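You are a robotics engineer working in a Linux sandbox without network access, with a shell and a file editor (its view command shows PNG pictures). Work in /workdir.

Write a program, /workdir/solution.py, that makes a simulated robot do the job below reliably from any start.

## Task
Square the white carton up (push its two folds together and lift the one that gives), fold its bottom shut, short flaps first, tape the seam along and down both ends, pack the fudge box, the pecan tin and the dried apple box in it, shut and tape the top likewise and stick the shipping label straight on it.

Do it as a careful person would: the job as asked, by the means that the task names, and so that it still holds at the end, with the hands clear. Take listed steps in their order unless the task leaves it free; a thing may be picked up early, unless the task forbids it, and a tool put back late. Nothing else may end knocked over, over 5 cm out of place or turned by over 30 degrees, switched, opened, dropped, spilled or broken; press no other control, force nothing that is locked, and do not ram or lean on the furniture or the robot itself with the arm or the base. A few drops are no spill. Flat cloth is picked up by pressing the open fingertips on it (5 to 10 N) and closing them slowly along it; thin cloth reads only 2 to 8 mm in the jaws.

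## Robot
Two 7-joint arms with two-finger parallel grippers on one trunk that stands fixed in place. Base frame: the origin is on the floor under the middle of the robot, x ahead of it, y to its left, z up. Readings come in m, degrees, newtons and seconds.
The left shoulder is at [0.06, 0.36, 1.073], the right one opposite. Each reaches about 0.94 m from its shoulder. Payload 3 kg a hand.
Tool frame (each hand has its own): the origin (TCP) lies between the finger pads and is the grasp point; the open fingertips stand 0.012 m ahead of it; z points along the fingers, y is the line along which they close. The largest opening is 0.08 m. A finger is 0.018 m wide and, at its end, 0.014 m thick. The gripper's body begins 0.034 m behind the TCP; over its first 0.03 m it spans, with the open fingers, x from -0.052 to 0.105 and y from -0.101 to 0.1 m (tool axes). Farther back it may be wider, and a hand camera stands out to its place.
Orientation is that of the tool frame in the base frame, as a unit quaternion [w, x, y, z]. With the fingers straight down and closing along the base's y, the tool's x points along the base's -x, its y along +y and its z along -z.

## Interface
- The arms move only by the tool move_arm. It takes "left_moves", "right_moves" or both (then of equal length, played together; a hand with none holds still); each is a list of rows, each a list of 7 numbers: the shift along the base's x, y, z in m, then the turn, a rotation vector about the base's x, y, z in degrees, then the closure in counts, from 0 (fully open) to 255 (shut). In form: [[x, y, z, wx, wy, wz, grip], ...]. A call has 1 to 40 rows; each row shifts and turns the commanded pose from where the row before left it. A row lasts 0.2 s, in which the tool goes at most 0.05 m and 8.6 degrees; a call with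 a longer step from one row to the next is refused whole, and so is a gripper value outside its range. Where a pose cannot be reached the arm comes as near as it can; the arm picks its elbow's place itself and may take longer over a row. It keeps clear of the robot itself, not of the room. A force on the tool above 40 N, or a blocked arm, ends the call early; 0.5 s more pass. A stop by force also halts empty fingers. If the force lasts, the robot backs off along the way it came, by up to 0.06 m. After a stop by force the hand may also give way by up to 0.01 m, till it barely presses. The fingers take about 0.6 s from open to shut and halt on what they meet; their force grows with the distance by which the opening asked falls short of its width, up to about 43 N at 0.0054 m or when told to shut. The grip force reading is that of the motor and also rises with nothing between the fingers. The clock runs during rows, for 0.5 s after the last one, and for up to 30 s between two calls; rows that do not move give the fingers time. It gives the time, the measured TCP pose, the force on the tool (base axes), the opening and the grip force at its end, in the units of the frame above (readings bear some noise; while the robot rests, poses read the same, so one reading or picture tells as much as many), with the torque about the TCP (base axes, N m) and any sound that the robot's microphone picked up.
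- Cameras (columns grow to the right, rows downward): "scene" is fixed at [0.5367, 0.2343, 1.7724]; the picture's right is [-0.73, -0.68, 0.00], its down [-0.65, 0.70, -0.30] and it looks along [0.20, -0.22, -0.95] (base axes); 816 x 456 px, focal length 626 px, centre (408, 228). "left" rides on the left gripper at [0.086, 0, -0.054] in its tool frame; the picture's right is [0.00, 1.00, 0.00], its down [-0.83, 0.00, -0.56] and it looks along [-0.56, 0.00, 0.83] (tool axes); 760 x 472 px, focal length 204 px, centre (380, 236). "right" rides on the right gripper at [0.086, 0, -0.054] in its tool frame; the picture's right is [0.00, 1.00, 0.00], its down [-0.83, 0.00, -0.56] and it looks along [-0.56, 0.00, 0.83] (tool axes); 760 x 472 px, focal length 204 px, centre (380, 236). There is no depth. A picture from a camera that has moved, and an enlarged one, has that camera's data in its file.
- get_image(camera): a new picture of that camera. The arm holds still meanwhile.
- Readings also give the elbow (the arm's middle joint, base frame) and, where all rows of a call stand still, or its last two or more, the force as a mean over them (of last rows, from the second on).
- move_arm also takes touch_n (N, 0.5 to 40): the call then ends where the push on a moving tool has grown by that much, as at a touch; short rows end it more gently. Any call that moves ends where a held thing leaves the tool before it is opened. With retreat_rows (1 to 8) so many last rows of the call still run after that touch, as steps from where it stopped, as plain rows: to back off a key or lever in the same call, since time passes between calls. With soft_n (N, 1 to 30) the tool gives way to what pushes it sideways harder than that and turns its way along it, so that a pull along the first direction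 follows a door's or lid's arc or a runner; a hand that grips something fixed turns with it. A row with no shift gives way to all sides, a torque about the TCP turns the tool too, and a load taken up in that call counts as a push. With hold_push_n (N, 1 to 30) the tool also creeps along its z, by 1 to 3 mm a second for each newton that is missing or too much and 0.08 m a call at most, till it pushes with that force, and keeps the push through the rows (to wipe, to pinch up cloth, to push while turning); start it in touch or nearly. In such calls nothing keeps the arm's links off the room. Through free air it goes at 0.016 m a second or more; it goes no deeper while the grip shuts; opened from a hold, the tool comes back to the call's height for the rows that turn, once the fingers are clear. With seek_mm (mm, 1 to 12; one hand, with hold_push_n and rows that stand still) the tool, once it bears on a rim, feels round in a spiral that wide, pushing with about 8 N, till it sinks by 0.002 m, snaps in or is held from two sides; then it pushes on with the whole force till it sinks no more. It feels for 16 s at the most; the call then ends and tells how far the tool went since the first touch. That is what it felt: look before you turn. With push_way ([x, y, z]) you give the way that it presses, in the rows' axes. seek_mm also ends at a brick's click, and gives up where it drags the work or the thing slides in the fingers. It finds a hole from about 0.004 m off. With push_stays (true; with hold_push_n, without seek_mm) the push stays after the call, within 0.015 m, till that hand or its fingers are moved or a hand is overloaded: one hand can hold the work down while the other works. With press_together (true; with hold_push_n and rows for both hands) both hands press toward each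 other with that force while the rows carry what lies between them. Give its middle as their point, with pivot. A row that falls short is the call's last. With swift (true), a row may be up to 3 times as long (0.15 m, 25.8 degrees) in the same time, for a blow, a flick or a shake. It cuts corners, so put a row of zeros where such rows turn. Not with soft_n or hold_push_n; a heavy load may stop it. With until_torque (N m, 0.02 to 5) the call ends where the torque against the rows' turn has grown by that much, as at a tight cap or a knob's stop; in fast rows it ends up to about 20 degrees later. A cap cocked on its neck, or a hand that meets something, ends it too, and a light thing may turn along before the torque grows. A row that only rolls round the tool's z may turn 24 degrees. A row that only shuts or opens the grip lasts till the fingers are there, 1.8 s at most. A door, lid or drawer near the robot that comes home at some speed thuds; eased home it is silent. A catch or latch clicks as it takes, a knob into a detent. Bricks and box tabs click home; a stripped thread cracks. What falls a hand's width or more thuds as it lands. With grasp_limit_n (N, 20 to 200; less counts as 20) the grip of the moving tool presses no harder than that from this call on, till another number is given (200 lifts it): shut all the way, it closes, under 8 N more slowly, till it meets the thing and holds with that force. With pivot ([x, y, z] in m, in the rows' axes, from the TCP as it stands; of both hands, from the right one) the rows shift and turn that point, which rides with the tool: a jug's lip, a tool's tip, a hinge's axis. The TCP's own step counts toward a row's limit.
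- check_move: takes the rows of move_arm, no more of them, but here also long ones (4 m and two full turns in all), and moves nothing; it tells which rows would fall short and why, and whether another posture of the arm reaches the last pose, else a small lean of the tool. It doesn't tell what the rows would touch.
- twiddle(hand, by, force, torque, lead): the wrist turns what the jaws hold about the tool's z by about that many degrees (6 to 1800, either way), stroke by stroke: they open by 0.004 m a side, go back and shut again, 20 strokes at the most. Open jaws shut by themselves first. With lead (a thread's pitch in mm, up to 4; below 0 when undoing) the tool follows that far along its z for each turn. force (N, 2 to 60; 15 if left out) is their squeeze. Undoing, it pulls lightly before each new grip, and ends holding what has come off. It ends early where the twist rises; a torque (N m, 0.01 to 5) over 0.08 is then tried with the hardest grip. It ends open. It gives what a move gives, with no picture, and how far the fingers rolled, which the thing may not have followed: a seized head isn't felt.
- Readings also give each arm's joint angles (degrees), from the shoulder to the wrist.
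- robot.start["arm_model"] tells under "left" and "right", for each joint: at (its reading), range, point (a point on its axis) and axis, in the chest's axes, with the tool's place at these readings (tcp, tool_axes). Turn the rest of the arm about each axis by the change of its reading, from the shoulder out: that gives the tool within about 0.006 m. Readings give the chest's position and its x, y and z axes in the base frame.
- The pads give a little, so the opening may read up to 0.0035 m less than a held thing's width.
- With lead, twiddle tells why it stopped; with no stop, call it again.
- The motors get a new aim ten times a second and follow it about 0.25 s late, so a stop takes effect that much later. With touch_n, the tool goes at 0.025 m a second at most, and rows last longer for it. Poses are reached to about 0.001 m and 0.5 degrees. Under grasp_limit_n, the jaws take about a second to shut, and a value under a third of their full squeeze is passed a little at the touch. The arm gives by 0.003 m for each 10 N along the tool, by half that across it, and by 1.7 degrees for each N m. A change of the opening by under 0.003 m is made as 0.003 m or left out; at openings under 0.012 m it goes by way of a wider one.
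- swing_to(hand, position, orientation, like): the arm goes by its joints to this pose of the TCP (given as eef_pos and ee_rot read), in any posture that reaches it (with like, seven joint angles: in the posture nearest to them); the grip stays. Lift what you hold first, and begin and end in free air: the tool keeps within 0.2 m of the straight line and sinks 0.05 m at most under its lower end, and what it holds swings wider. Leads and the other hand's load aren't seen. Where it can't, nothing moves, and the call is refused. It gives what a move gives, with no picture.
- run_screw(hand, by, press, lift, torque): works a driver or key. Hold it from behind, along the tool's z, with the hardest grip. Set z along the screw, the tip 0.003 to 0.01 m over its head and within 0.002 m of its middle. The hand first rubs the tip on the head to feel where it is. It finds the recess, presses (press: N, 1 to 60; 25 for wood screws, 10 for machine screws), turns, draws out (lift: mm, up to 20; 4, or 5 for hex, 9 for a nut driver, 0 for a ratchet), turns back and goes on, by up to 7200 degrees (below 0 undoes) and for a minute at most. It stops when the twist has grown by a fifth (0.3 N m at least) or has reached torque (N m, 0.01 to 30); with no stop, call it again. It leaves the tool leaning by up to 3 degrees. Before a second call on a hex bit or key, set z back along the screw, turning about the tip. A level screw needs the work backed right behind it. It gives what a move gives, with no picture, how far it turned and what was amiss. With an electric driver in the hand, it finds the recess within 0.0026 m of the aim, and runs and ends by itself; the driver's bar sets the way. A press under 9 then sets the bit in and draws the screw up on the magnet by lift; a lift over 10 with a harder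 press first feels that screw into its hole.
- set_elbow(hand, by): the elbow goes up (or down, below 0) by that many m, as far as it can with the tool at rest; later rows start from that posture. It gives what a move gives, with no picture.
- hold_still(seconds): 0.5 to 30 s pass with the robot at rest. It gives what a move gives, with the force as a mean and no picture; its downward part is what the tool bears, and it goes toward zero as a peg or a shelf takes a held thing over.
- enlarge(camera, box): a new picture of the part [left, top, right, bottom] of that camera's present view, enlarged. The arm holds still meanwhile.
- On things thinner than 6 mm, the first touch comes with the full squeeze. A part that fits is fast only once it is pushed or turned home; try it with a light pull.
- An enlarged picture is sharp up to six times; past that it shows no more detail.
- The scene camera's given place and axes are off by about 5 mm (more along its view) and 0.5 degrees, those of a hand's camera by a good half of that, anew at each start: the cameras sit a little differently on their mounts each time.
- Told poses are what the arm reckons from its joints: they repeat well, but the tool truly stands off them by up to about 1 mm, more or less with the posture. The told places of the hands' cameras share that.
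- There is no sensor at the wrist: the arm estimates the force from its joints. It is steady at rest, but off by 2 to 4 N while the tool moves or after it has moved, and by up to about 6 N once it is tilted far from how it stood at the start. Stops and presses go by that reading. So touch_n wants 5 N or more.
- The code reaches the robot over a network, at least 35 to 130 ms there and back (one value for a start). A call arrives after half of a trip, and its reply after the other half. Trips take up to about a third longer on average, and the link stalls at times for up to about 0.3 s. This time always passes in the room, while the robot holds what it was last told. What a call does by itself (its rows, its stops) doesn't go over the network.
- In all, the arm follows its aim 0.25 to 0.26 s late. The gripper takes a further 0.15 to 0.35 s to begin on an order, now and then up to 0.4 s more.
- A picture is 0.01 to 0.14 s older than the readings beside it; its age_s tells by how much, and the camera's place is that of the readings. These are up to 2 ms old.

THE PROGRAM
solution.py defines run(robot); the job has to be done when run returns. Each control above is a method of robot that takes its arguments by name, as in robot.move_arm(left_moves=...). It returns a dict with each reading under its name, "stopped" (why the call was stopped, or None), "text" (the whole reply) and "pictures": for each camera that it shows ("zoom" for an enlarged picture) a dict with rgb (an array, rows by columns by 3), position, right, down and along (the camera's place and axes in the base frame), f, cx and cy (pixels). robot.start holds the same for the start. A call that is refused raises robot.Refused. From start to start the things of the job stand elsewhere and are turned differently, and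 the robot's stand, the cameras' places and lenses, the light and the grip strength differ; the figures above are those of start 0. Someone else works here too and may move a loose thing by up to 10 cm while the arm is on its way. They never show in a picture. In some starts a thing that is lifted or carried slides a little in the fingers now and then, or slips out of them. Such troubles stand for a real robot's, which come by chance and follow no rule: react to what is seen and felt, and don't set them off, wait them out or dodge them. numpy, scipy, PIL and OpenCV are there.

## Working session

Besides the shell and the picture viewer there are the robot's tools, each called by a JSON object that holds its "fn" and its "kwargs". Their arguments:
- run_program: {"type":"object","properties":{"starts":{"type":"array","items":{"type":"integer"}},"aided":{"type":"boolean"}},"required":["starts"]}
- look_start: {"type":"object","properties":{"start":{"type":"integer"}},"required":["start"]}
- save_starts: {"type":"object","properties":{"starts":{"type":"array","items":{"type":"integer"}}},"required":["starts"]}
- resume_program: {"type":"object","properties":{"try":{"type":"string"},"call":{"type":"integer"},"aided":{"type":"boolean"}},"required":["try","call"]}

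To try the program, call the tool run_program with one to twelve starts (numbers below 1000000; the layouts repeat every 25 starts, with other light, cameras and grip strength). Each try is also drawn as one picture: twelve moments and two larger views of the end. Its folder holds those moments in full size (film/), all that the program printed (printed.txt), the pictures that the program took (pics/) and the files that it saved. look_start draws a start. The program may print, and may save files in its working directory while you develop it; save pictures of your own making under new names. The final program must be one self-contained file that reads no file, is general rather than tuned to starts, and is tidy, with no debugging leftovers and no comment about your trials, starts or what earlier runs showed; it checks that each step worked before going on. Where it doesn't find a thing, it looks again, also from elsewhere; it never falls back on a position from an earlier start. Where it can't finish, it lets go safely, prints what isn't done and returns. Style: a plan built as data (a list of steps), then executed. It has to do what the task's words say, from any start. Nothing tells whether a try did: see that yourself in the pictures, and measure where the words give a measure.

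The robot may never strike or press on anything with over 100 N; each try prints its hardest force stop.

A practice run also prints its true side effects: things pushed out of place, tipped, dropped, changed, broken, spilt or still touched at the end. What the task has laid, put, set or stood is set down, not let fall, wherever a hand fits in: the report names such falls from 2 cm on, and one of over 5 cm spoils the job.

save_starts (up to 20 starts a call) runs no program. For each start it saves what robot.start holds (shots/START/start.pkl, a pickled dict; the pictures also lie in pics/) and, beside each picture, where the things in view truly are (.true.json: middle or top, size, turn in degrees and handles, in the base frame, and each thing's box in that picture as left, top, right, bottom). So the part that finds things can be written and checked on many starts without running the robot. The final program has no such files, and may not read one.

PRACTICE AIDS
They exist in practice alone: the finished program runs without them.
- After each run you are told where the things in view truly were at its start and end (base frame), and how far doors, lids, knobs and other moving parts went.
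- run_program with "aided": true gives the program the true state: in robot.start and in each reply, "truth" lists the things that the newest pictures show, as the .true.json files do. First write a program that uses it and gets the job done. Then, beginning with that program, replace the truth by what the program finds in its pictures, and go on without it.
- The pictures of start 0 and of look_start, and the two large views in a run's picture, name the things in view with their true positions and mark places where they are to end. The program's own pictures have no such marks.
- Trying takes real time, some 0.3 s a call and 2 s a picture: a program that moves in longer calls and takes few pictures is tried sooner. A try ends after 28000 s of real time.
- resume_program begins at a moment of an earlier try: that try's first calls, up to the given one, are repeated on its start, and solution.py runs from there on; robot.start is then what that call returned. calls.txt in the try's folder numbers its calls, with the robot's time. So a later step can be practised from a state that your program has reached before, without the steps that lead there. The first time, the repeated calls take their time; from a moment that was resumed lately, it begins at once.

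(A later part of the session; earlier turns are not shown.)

```bash
cd /workdir && cat src/e_job.py src/f_run.py
```

```text
# ---------------------------------------------------------------- the job

class Job(Handling):
    """The steps of the job. Each raises Trouble unless it has worked, and can then be begun again."""

    def survey(self):
        scene = self.scene
        for views in self.lookouts():
            scene.chart_table(views)
            if not scene.carton:
                scene.seek_flat_carton(views)
            missing = [name for name in KINDS if name not in scene.things and not scene.seek(name, views)]
            if scene.carton and not missing:
                scene.chart_clutter(views)
                self.station = self.choose_station()
                return
        raise Trouble("not found: " + ", ".join(missing or [CARTON]))

    def choose_station(self):
        """The place to work on the carton: well on the table, clear of fixed things and within reach."""
        scene = self.scene
        spots = GRID[(GRID[..., 0] > 0.54) & (GRID[..., 0] < 0.82) & (abs(GRID[..., 1] - 0.15) < 0.25)][::3]
        fixed = scene.heights(but=[*LOOSE, CARTON])
        loose = [scene.heights_of(name) for name in LOOSE]
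        needed = ceiling(np.vstack([scene.things[GUN].roof(), hand_points(scene.things[GUN].pose(GUN_GRASP)),
                                    hand_points(scene.things[FEEDER].pose(peeling(-0.02, 0.007, 0.024)))]))
        stretch = np.linalg.norm(spots[:, :2] - self.rig.arms[RIGHT].shoulder[:2], axis=1)
        choices = []
        for yaw in range(-15, 6, 5):
            room, lid = (spots[:, None] + points @ rot(Z, yaw).T for points in (WORK_ROOM, LID))
            feet = spots[:, None] + block((-0.095, 0.095), (-END, END), [0]) @ rot(Z, yaw).T
            cost = 60 * np.maximum(0, stretch - 0.79) + 15 * abs(spots[:, 0] - 0.67) + 10 * abs(spots[:, 1] - 0.13) + 0.03 * abs(yaw)
            cost += 3 * (cells(fixed, room) > room[..., 2]).sum(axis=1) + 500 * cells(depth(~scene.table), feet).max(axis=1)
            cost += sum((cells(chart, room) > room[..., 2]).any(axis=1) for chart in loose) + 4 * pokes(lid, needed)
            choices.append((cost.min(), Place(*spots[cost.argmin(), :2], yaw)))
        return min(choices)[1]

    # -------- squaring and turning the carton

    def squaring_place(self):
        """The best place to square the carton at, and the room that it takes there and on the way there."""
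        scene, start = self.scene, self.scene.carton.place
        stages = [squaring(2, 0, 0.022), squaring(40, 0.14), squaring(90, 0.14)]
        sheet = lattice(((-0.127, 0.127), (-FOLD, FOLD), (0, 0)), 0.015)
        needs = [sheet] + [hand_points(pose) for stage in stages for pose in stage.values()]
        if start.yaw < -90:
            needs += [sheet @ rot(Z, turn) for turn in range(15, 180, 15)]
        needs = np.vstack(needs)
        needs = needs[needs[:, 2] < 0.08]
        charts = [(40, scene.heights(but=[*LOOSE, CARTON]))] + [(2, scene.heights_of(name)) for name in LOOSE]
        offside = depth(depth(scene.table) < 0.03)

        def room(place):
            way = [start.toward(place._replace(yaw=start.yaw), part).point(sheet) for part in (0.5, 1)]
            return np.vstack([place.point(needs), *way])

        def cost(place):
            points = room(place)
            slack = min(self.rig.arms[side].slack(place.pose(stage[side])) for stage in stages for side in HANDS)
            hits = [weight * min(1, (cells(chart, points) > points[:, 2]).sum() / weight) for weight, chart in charts]
            return (sum(hits) + 300 * max(0, 0.015 - slack) + 15 * max(0, 0.68 - place.x) + (place != start) + 5 * place.distance(start)
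                    + 300 * cells(offside, place.point(block([-0.05], (-0.18, FOLD), [0]))).max())

        shifts = [(x, y) for x in sweep(-0.1, 0.1, 0.02) for y in sweep(-0.1, 0.14, 0.02)]
        yaws = {wrap(start.yaw, 180), self.station.yaw}
        best = min([start] + [Place(start.x + x, start.y + y, yaw) for x, y in shifts for yaw in yaws],
                   key=lambda place: cost(place) + 100 * (place.yaw < -90))
        return best, room(best)

    def drag(self, goal):
        """Press on the flat carton and slide it to the goal."""
        rig, carton = self.rig, self.scene.carton
        start = carton.place
        path = [start.pose(DRAGGING)] + [goal._replace(yaw=yaw).pose(DRAGGING) for yaw in sweep(start.yaw, goal.yaw, 4)]
        self.outcomes = [carton.at(start.toward(goal, part)) for part in (0.4, 0.7, 1)]
        self.travel(BASE, {LEFT: path[0].moved(0.025 * Z)}, 0.14, {LEFT: path})
        rig.move(start, {LEFT: [DRAGGING]}, 0.004)
        rig.move(BASE, {LEFT: path}, 0.01)
        rig.shift(LEFT, 0.03 * Z, 0.01)
        self.observe(*self.outcomes[1:])

    def clear_table(self):
        """Move aside what would be in the way of the work, and the carton to where both its folds are free."""
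        self.go_home(*HANDS)
        for _ in range(3):
            goal, room = self.squaring_place()
            for name in (TIN, APPLE, FUDGE, GUN):
                self.make_handy(name, np.vstack([room, self.station.point(WORK_ROOM)]))
            if goal == self.scene.carton.place or self.scene.carton.shear > 15:
                return
            self.drag(goal)

    def square_up(self):
        """Push the folds together, lift the right one, and fold a short flap in to keep the carton square."""
        rig, carton = self.rig, self.scene.carton
        if carton.shear > SQUARE:
            return
        shear = carton.shear if carton.shear > 15 else 2
        place = carton.place.shifted(0, WIDTH / 2 * (cos(shear) - 1))
        slide = float(np.clip(WIDTH / 2 - place.local(self.station.point((0, 0, 0)))[1], 0.08, 0.14))
        squared, ready = place.shifted(0, WIDTH / 2 - slide), squaring(shear, 0, 0.022)
        stages = both(lambda side: [squaring(angle, slide)[side] for angle in [shear, *RISE[RISE[:, 0] > shear + 3, 0]]])
        reach_in = [tip_at(vec(0, 0.14, 0.06), lean(LEFT, 60), PAD, 0.03), locking(0, 0.03), locking(0, 0.004)]
        fold_in = [locking(angle) for angle in sweep(0, 110, 5)]
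        then = {**stages, LEFT: stages[LEFT] + [pose.moved((WIDTH / 2 - slide) * Y) for pose in reach_in + fold_in]}
        self.outcomes = [carton.at(squared, shear=angle) for angle in (40, 85)]
        self.travel(place, both(lambda side: ready[side].moved(0.02 * Z)), 0.14, then, direct=True)
        rig.move(place, both(lambda side: [ready[side]]), 0.005)
        rig.move(place, both(lambda side: stages[side][:3]), 0.003)
        rig.move(place, both(lambda side: stages[side][2:]), 0.007, 3.5)
        rig.grip([RIGHT], 0.07)
        rig.shift(RIGHT, -0.009 * Z, 0.002)
        rig.move(squared, {LEFT: reach_in}, 0.02)
        rig.move(squared, {LEFT: fold_in}, 0.007)
        rig.move(squared, {LEFT: [locking(angle) for angle in sweep(105, 30, 15)] + [locking(30, 0.04)]}, 0.02)
        rig.move(squared, {RIGHT: [tip_at(vec(0, -0.125, 0.175), lean(RIGHT, 20), PAD, 0.07)]}, 0.01)
        if self.observe(carton.at(squared, shear=85, left=50)).shear < SQUARE:
            raise Trouble("the carton has not stayed square")

    def stand_up(self):
        """Take the carton by a long flap and stand it at the station, mouth up."""
        rig, carton = self.rig, self.scene.carton
        if carton.lying:
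            rim, place = carton.rim, carton.place
            ready = place.pose(lifting(rim, 0, 0.05))
            path = [place.toward(self.station, angle / 90).pose(lifting(rim, angle, 0, 0.004 + 0.004 * sin(2 * angle))) for angle in sweep(0, 90, 5)]
            self.outcomes = [carton.at(place.toward(self.station, part), lying=part < 0.5) for part in (0.4, 0.6, 1)]
            self.travel(BASE, {LEFT: ready.backed(0.05)}, 0.24, {LEFT: path}, direct=True)
            rig.move(BASE, {LEFT: [ready]}, 0.02)
            self.pinch(LEFT)
            rig.move(BASE, {LEFT: path}, 0.02, 6)
            rig.grip([LEFT], 0.03)
            rig.move(BASE, {LEFT: [rig.aim[LEFT].backed(0.06)]})
            if self.observe(*self.outcomes[::2]).lying:
                raise Trouble("the carton has not stood up")
        self.centre()

    def lay_down(self):
        """Clasp the carton between both hands and lay it on its side, its open end toward the robot."""
        rig, carton = self.rig, self.scene.carton
        if carton.lying:
            return
        place = carton.place
        self.outcomes = [Carton(*place, 180 - carton.shear, 0, 0, 0, 0, ON_BOTTOM, True)]
        rig.fly(place, both(lambda side: [clasping(side, 0, -0.03, 0.05), clasping(side, 0, -0.012)]))
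        rig.move(place, both(lambda side: [clasping(side, 0, 0.007)]), 0.004)
        rig.move(place, both(lambda side: [clasping(side, angle, 0.007, 0.008) for angle in sweep(0, 90, 6)]), 0.012, 6.1)
        rig.move(place, both(lambda side: [clasping(side, 90, 0.007, 0.001), clasping(side, 90, -0.003, 0.001)]), 0.004)
        rig.move(place, both(lambda side: [clasping(side, 90, -0.02), clasping(side, 90, -0.03, 0.1)]), 0.03)
        if not self.observe().lying:
            raise Trouble("the carton has not turned over")

    def spin(self):
        """Turn the shut carton by quarter turns till its taped end has come to the right."""
        rig, scene = self.rig, self.scene
        for _ in range(6):
            turned = (scene.carton.yaw - self.station.yaw + 15) % 180 - 15
            carton = scene.carton = scene.carton._replace(yaw=self.station.yaw + turned)
            if turned < 25 and self.taped(RIGHT):
                return
            wall, half, offset = (0, SIDE, 0.085) if turned < 75 else (90, END, 0.052)
            place, at, first = carton.place._replace(yaw=self.station.yaw), partial(nudging, carton.rim, half, offset), turned - wall
            self.outcomes = [carton._replace(yaw=place.yaw + wall + angle) for angle in (45, 90)]
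            rig.fly(place, {side: [at(side, first, 0.015, 0.06)] for side in HANDS})
            rig.move(place, {side: [at(side, first, 0.015)] for side in HANDS}, 0.02)
            if max(rig.give(side)[2] for side in HANDS) > 0.008:
                raise Trouble("a finger has come down on the carton")
            rig.move(place, {side: [at(side, angle) for angle in sweep(first, 90, 5)] for side in HANDS}, 0.012)
            rig.move(place, {side: [at(side, 90, 0.012), at(side, 90, 0.015, 0.06)] for side in HANDS}, 0.02)
            self.observe(self.outcomes[1])
        raise Trouble("the carton has not turned round")

    # -------- flaps

    def fold_short_flaps(self):
        """Fold both short flaps in and leave the left hand holding them down."""
        rig, carton = self.rig, self.scene.carton
        if max(carton.near, carton.far) > 25 and min(carton.left, carton.right) > 45:
            return
        place, rim = carton.place, carton.rim
        start = {LEFT: carton.left, RIGHT: carton.right}
        ready = both(lambda side: pushing_in(side, rim, start[side], 0.008 if start[side] < -20 else 0.014))
        rig.fly(place, both(lambda side: [ready[side].moved((0, side * 0.035, 0.08))]))
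        rig.move(place, both(lambda side: [ready[side].moved((0, side * 0.035, 0.008)), ready[side]]), 0.03)
        together = abs(start[LEFT] - start[RIGHT]) < 30
        for sides in [HANDS] if together else [[side] for side in sorted(HANDS, key=start.get, reverse=True)]:
            count = len(sweep(start[sides[0]], 103, 8))
            rig.move(place, {side: [pushing_in(side, rim, angle) for angle in np.linspace(start[side], 103, count)]
                             + [pushing_in(side, rim, 103, -0.006)] for side in sides}, 0.008)
        rig.move(place, {LEFT: [pushing_in(LEFT, rim, angle, 0.004) for angle in (90, 60)]
                         + [tip_at(vec(0, 0.13, rim + 0.09), lean(LEFT, 60), PAD, 0.05)]}, 0.02)
        place = self.observe(carton._replace(left=58, right=105), hands=[LEFT]).place
        rig.fly(place, {LEFT: [bridging(rim, 0.07, 0.11), bridging(rim, 0.02, 0.06)]})
        rig.move(place, {LEFT: [bridging(rim, 0.016, 0.04), bridging(rim, 0.004, 0.015), bridging(rim, 0, -0.004)]}, 0.008)
        rig.move(place, {RIGHT: [pushing_in(RIGHT, rim, 90, 0.01), tip_at(vec(-0.02, -0.15, rim + 0.045), lean(RIGHT, 70), PAD, 0.05)]}, 0.02)
        if self.observe(self.scene.carton._replace(left=90, right=90), hands=[RIGHT]).right < 68:
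            raise Trouble("the short flaps are not down")

    def fold_long_flaps(self):
        """Crease both long flaps in over the short ones, which then stay under them."""
        rig, carton = self.rig, self.scene.carton
        place, rim, tilt = carton.place, carton.rim, 85

        def seize(side, angle):
            rig.fly(place, {side: [pinching(side, carton, angle, 0.05, tilt, 0.06).moved(0.04 * Z),
                                   pinching(side, carton, angle, 0.05, tilt, 0.04)]},
                    {side: [pinching(side, carton, later, 0, tilt) for later in (angle, 40, 75)]}, direct=True)
            rig.move(place, {side: [pinching(side, carton, angle, 0.05, tilt)]}, 0.02)
            self.pinch(side)

        def bend(sides, first, last, step=5):
            rig.move(place, {side: [pinching(side, carton, angle, 0, tilt) for angle in sweep(first, last, step)] for side in sides}, 0.015)

        def release(side):
            rig.grip([side], 0.03)
            rig.move(place, {side: [pinching(side, carton, 45, 0.03, tilt, 0.045)]}, 0.02)

        seize(RIGHT, carton.near)
        bend([RIGHT], carton.near, 40)
        rig.move(BASE, {LEFT: [rig.aim[LEFT].backed(0.11).jaws(0.05)]}, 0.03)
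        bend([RIGHT], 40, 74)
        rig.fly(place, {LEFT: [tip_at(vec(0.05, 0.17, carton.rim + 0.13), lean(LEFT, 60), PAD, 0.05)]})
        seize(LEFT, carton.far)
        bend([LEFT], carton.far, 75)
        bend(HANDS, 70, 50, 8)
        release(RIGHT)
        rig.fly(place, {RIGHT: [holding(rim, 0.1, OPEN, 0.06), holding(rim, 0.07, OPEN).moved(-0.007 * X)]})
        rig.move(place, {RIGHT: [holding(rim, 0.05, OPEN).moved(-0.007 * X), holding(rim, 0.036, OPEN)]}, 0.005)
        release(LEFT)
        rig.move(place, {RIGHT: [holding(rim, 0.03, OPEN), holding(rim, 0.012, 0.05), holding(rim, 0, 0.03)]}, 0.004)
        rig.move(place, {RIGHT: [holding(rim, 0.08, 0.05)]}, 0.012)
        carton = self.observe(carton._replace(near=47, far=45))
        if min(carton.near, carton.far) < 30:
            raise Trouble("the long flaps have not stayed folded")

    def spread_short_flaps(self):
        """Crease the short flaps outward so that a hand fits in."""
        rig, carton = self.rig, self.scene.carton
        place, rim, first = carton.place, carton.rim, min(0, -carton.left, -carton.right)
        rig.fly(place, both(lambda side: [pushing_out(side, rim, first, 0.015).moved(0.05 * Z)]))
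        rig.move(place, both(lambda side: [pushing_out(side, rim, first, 0.012)]), 0.02)
        rig.move(place, both(lambda side: [pushing_out(side, rim, angle) for angle in sweep(first, 120, 6)]), 0.008)
        rig.move(place, both(lambda side: [pushing_out(side, rim, angle) for angle in sweep(105, 60, 15)]
                             + [pushing_out(side, rim, 50, 0.05)]), 0.02)
        if not self.observe(carton._replace(left=-64, right=-64)).spread:
            raise Trouble("the short flaps have not stayed open")

    def spread_long_flaps(self):
        rig, carton = self.rig, self.scene.carton
        place, start = carton.place, {LEFT: carton.far, RIGHT: carton.near}
        reachable = [angle for angle in range(-60, -35, 5) if rig.arms[LEFT].slack(place.pose(pinching(LEFT, carton, angle, 0, 72))) > 0.02]
        peak = {LEFT: min(reachable, default=-35), RIGHT: -72}

        def clear(side, angle, opening, *shifts):
            return [pinching(side, carton, angle, opening, 72, out).moved(lift * Z) for out, lift in shifts]

        bends = both(lambda side: [pinching(side, carton, angle, 0, 72)
                                   for angle in np.r_[np.linspace(start[side], peak[side], 14), peak[side] * sweep(0.85, 0.5, 0.12)]])
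        rig.fly(place, both(lambda side: clear(side, start[side], 0.04, (0.04, 0.07))), bends, direct=True)
        rig.move(place, both(lambda side: clear(side, start[side], 0.04, (0.03, 0.03), (0, 0))), 0.02)
        self.pinch(*HANDS)
        rig.move(place, bends, 0.015)
        rig.grip(HANDS, 0.03)
        rig.move(place, both(lambda side: clear(side, peak[side] / 2, 0.03, (0.04, 0.01), (0.06, 0.1))), 0.02)
        carton = self.observe(carton._replace(near=peak[RIGHT] / 2, far=peak[LEFT] / 2))
        if carton.near > -20 or carton.far > -5:
            raise Trouble("the long flaps have not stayed open")

    # -------- taping

    def taped(self, side):
        """Whether the last look showed tape on that half of the seam and down that end of the carton."""
        carton = self.scene.carton
        strips = [block((-0.01, 0.01), side * sweep(0.01, 0.1, 0.01), [carton.rim + 0.002]),
                  block((-0.008, 0, 0.008), [side * END], carton.rim - sweep(0.012, 0.036, 0.006))]
        return all(self.views[side].shows(TAPE, carton.place.point(strip)).mean() > 0.7 for strip in strips)

    def hold_shut(self):
        """Bring both long flaps down with the right hand and press the carton onto the table."""
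        rig, carton = self.rig, self.scene.carton
        place, rim, ajar = carton.place, carton.rim, min(carton.near, carton.far) < 75
        rig.fly(place, {RIGHT: [holding(rim, 0.1, OPEN, 0.04), holding(rim, 0.07, OPEN)]})
        if ajar:
            rig.move(place, {RIGHT: [holding(rim, 0.03, OPEN), holding(rim, 0.012, 0.05)]}, 0.005)
            place = self.observe(carton._replace(near=78, far=78), hands=[LEFT]).place
        rig.move(place, {RIGHT: [holding(rim, 0.01, 0.03)]}, 0.004 if ajar else 0.02)
        rig.move(place, {RIGHT: [holding(rim, -0.003, 0.03)]}, 0.003)
        if ajar and rig.give(RIGHT)[2] > 0.0085:
            raise Trouble("the long flaps have caught on each other")
        rig.shift(RIGHT, float(np.clip(rig.give(RIGHT)[2] - 0.0135, -0.01, 0.005)) * Z, 0.003)
        self.observe(self.scene.carton._replace(near=90, far=90, left=90, right=90), hands=[LEFT])

    def feel(self, place, poses, direction, force):
        """Step the left hand through the poses till the push on it has grown by the force; give that pose's index."""
        rig, direction, pushes = self.rig, rot(Z, place.yaw) @ direction, []
        for index, pose in enumerate(poses):
            rig.move(place, {LEFT: [pose] * 3}, 0.003)
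            pushes.append(rig.force(LEFT) @ direction)
            if pushes[-1] > np.mean(sorted(pushes)[:2]) + force:
                return index
        return -1

    def roll_tape(self):
        """Roll tape from past the middle of the seam to its left end and down the wall, and cut it."""
        rig, carton = self.rig, self.scene.carton
        place, rim = carton.place, carton.rim

        def at(y, z, slant):
            return rolling(y, rim + z, slant)

        course = [at(-0.008, 0.05, 38), at(-0.008, 0.028, 38), at(0.106, 0.012, 50), at(0.125, -0.045, 65), at(0.13, -0.045, 28), at(0.21, -0.03, 35)]
        self.carry(place.pose(at(0.19, 0.05, 40)), [place.pose(pose) for pose in course])
        rig.move(place, {LEFT: course[:2]})
        heights = sweep(0.023, 0.001, 0.002)
        z = heights[self.feel(place, [at(-0.008, z, 38) for z in heights], Z, 6)]
        rig.move(place, {LEFT: [at(0.07, z, 38), at(0.106, z - 0.001, 50)]}, 0.006, 4)
        corner = [at(END + 0.0145 * sin(angle), z - 0.009 * (1 - cos(angle)), 50 + angle / 6) for angle in range(0, 91, 15)]
        rig.move(place, {LEFT: corner + [at(END + 0.019, z - 0.014, 65)]}, 0.004, 4)
        ys = sweep(END + 0.017, END - 0.007, 0.0015)
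        y = ys[self.feel(place, [at(y, z - 0.014, 65) for y in ys], Y, 4)] - 0.002
        rig.move(place, {LEFT: [at(y, -0.045, 65)]}, 0.005)
        rig.move(place, {LEFT: [at(y + max(0, 0.02 * sin(47 - slant)), -0.045, slant) for slant in (50, 42, 35, 28)]}, 0.01, 3)
        rig.move(place, {LEFT: [at(0.17, -0.045, 28)]}, 0.008)
        rig.move(place, {LEFT: course[-1:]})

    def tape_half(self):
        """Hold the flaps shut, tape the left half of the seam and the left end, and put the gun down."""
        self.ready_gun()
        self.centre()
        if self.taped(LEFT):
            return
        self.hold_shut()
        self.take(self.approach(GUN, neat=True))
        self.roll_tape()
        self.set_down(self.scene.things[GUN].place)
        self.rig.shift(RIGHT, 0.07 * Z, 0.01)
        self.observe()
        if not self.taped(LEFT):
            raise Trouble("the tape has not stuck")

    def return_gun(self):
        gun, home = self.scene.things[GUN], self.gun_home
        vacant = not cells(self.scene.heights(but=[GUN, "clutter"], margin=0), gun.at(home).roof()).any()
        if vacant and (home.distance(gun) > 0.03 or abs(wrap(gun.yaw - home.yaw)) > 15) and self.choose_hold(GUN, spot=home):
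            self.transfer(GUN, spot=home)

    # -------- packing and labelling

    def slot(self, thing):
        """The hand's pose for letting go of a thing low in the carton, clear of what is in it, and how the thing then lies."""
        (_, width, height), place, arm = thing.size, self.scene.carton.place, self.rig.arms[self.held.hand]
        chart, choices = self.scene.heights(but=[thing.name, CARTON, "clutter"], margin=0), []
        for y, dip in SLOTS:
            lands = y + height * sin(dip)
            packed = thing.resting(place.shifted(packing(y, 0, dip).p[0], lands))
            under = np.maximum(cells(chart, packed.roof()), FLOOR)
            touching = under.max() + height * cos(dip) + width / 2 * abs(sin(dip))
            points = hand_points(place.pose(packing(y, 0, dip).jaws(width + 0.012)))
            z = max(touching + 0.003 * (dip == 0), 0.047 if dip else 0.071, (cells(chart, points) - points[:, 2]).max() + 0.003)
            cost = 30 * (z - touching) + 200 * max(0, under.max() + height - 0.087) + (under < under.max() - 0.005).mean()
            cost += 500 * max(0, 0.004 - arm.slack(place.pose(packing(y, 0.2, dip))))
            choices.append((cost + 0.01 * abs(dip) + 5 * abs(lands - PACKING_ORDER[thing.name]), y, z, dip, packed._replace(lift=under.max())))
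        _, y, z, dip, packed = min(choices)
        return packing(y, z, dip), packed

    def packed(self, thing):
        return self.scene.carton.holds(thing) and thing.roof()[:, 2].max() < ON_BOTTOM - 0.005

    def pack(self, name):
        rig, scene = self.rig, self.scene
        if self.packed(scene.things[name]):
            return
        self.make_handy(name)
        self.centre()
        self.take(self.approach(name, neat=True))
        (down, packed), place, hand = self.slot(scene.things[name]), scene.carton.place, self.held.hand
        above = down.moved((0.13 + packed.size[2] - down.p[2]) * Z)
        self.carry(place.pose(above))
        rig.move(place, {hand: [down.moved(0.02 * Z)]}, 0.02)
        rig.move(place, {hand: [down]}, 0.005)
        loose = down.jaws(packed.size[1] + 0.012)
        rig.grip([hand], loose.w)
        self.held, scene.things[name] = None, packed
        rig.move(place, {hand: [loose.moved(lift * Z) for lift in (0.015, 0.22 - down.p[2])]}, 0.03)
        if not self.packed(self.sight(name, hand)):
            raise Trouble(f"the {name} is not down in the carton")
        self.observe()

    def labelled(self):
        """Whether the last look showed the label over the near half of the tape, its edge along the seam."""
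        xs, ys = sweep(-0.018, 0.018, 0.001), sweep(-0.045, 0.02, 0.004)
        bare = self.views[RIGHT].shows(TAPE, self.scene.carton.place.point(block(xs, ys, [ON_BOTTOM + 0.002])))
        covered = np.ptp(xs) * (~bare).reshape(len(xs), -1).mean(axis=0)
        return covered.min() > 0.012 and abs(np.polyfit(ys, covered, 1)[0]) < sin(10)

    def lay_label(self):
        """Peel the label off the feeder, roll it onto the lid, and pin it there while the fingers come off its glue."""
        rig, scene = self.rig, self.scene
        if self.labelled():
            return
        feeder, place, hover = scene.things[FEEDER].place, scene.carton.place, peeling(-0.04, 0.16)
        nip = [peeling(-0.018, 0.007, 0.024), peeling(0.005, 0.007, 0.024), peeling(0.007, 0.014, 0.012), peeling(0.01, 0.023)]
        lift = [peeling(x, z) for x, z in ((0.006, 0.035), (-0.006, 0.06), (-0.03, 0.1))]
        way = [Place(*feeder.toward(place, 0.4)[:2], 40).pose(nipping(-0.04, 0.26, pitch=58)), place.pose(sticking(-0.035, 0.16))]
        roll = [sticking(y, z) for y, z in ((-0.035, 0.082), (-0.05, 0.065), (-0.06, 0.046), (-0.065, 0.028))]
        self.travel(feeder, {RIGHT: hover.jaws(OPEN)}, then={RIGHT: nip + lift})
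        feeder = self.sight(FEEDER, RIGHT).place
        rig.move(feeder, {RIGHT: nip[:1]}, 0.025)
        for pose in nip[1:]:
            rig.move(feeder, {RIGHT: [pose]}, 0.005, grasp_limit_n=200)
        rig.grip([RIGHT], 0)
        rig.move(feeder, {RIGHT: lift + [hover]}, 0.012)
        if scene.look(RIGHT)[0].shows(WHITE, feeder.point(lattice(((0, 0.05), (-0.03, 0.03), LABEL[:2, 2]), 0.005))).mean() > 0.4:
            raise Trouble("the label has stayed on the feeder")
        rig.fly(BASE, {RIGHT: way}, {RIGHT: [place.pose(pose) for pose in roll]}, direct=True)
        rig.move(place, {RIGHT: roll}, 0.005)
        rig.fly(place, {LEFT: [dabbing(0.06, 0.1), dabbing(0.022, 0.02)]})
        rig.move(place, {LEFT: [dabbing(0.022, -0.002)]}, 0.003)
        rig.grip([RIGHT], 0.012)
        rig.move(place, {RIGHT: [sticking(-0.095, 0.028, 0.012)]}, 0.003)
        rig.move(place, {RIGHT: [sticking(-0.19, 0.11, 0.012)], LEFT: [dabbing(0.022, 0.03)]}, 0.03)
        self.observe()
        if not self.labelled():
            raise Trouble("the label does not lie straight on the lid")

    def press_label(self):
        rig, place = self.rig, self.scene.carton.place
        rig.fly(place, {LEFT: [dabbing(0.06, 0.1), dabbing(0.032, 0.02)]})
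        for opening, ys in ((0.04, sweep(0.032, -0.063, 0.02)), (0.012, sweep(-0.054, 0.022, 0.04))):
            rig.move(place, {LEFT: [dabbing(y, z, opening) for y in ys for z in (0.009, 0.004, 0.001, -0.002, -0.002, 0.009)]})
        rig.shift(LEFT, 0.03 * Z)
        self.observe()
        if not self.labelled():
            raise Trouble("the label has not stuck")


# A step that fails is begun again from so many steps back.
Step = namedtuple("Step", "what action arguments back", defaults=[(), 0])
PLAN = [
    Step("find the things", Job.survey),
    Step("make room", Job.clear_table),
    Step("square the carton up", Job.square_up, back=1),
    Step("stand it bottom up", Job.stand_up),
    Step("fold the bottom's short flaps", Job.fold_short_flaps),
    Step("fold the bottom's long flaps", Job.fold_long_flaps, back=1),
    Step("tape one half of the bottom", Job.tape_half),
    Step("turn the carton round", Job.spin),
    Step("tape the other half of the bottom", Job.tape_half),
    Step("lay the carton on its side", Job.lay_down),
    Step("stand it on its bottom", Job.stand_up),
    Step("spread the top's short flaps", Job.spread_short_flaps),
    Step("spread the top's long flaps", Job.spread_long_flaps),
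    *(Step(f"pack the {name}", Job.pack, (name,)) for name in PACKING_ORDER),
    Step("fold the top's short flaps", Job.fold_short_flaps),
    Step("fold the top's long flaps", Job.fold_long_flaps, back=1),
    Step("tape one half of the top", Job.tape_half),
    Step("turn the carton round again", Job.spin),
    Step("tape the other half of the top", Job.tape_half),
    Step("lay the label on the lid", Job.lay_label),
    Step("press the label down", Job.press_label),
    Step("put the tape gun back", Job.return_gun),
]
ATTEMPTS = 6


def run(robot):
    job, index, failures, upset = Job(robot), 0, Counter(), False
    while index < len(PLAN):
        step = PLAN[index]
        try:
            if upset:
                job.recover()
            step.action(job, *step.arguments)
            index, upset = index + 1, False
        except (Trouble, robot.Refused) as trouble:
            print(f"Could not {step.what}: {trouble}.")
            job.let_go()
            failures[index] += 1
            if failures[index] == ATTEMPTS:
                print("Not done: " + "; ".join(later.what for later in PLAN[index:]) + ".")
                return
            index, upset = index - step.back, True
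    print("The carton is packed, taped and labelled.")
```

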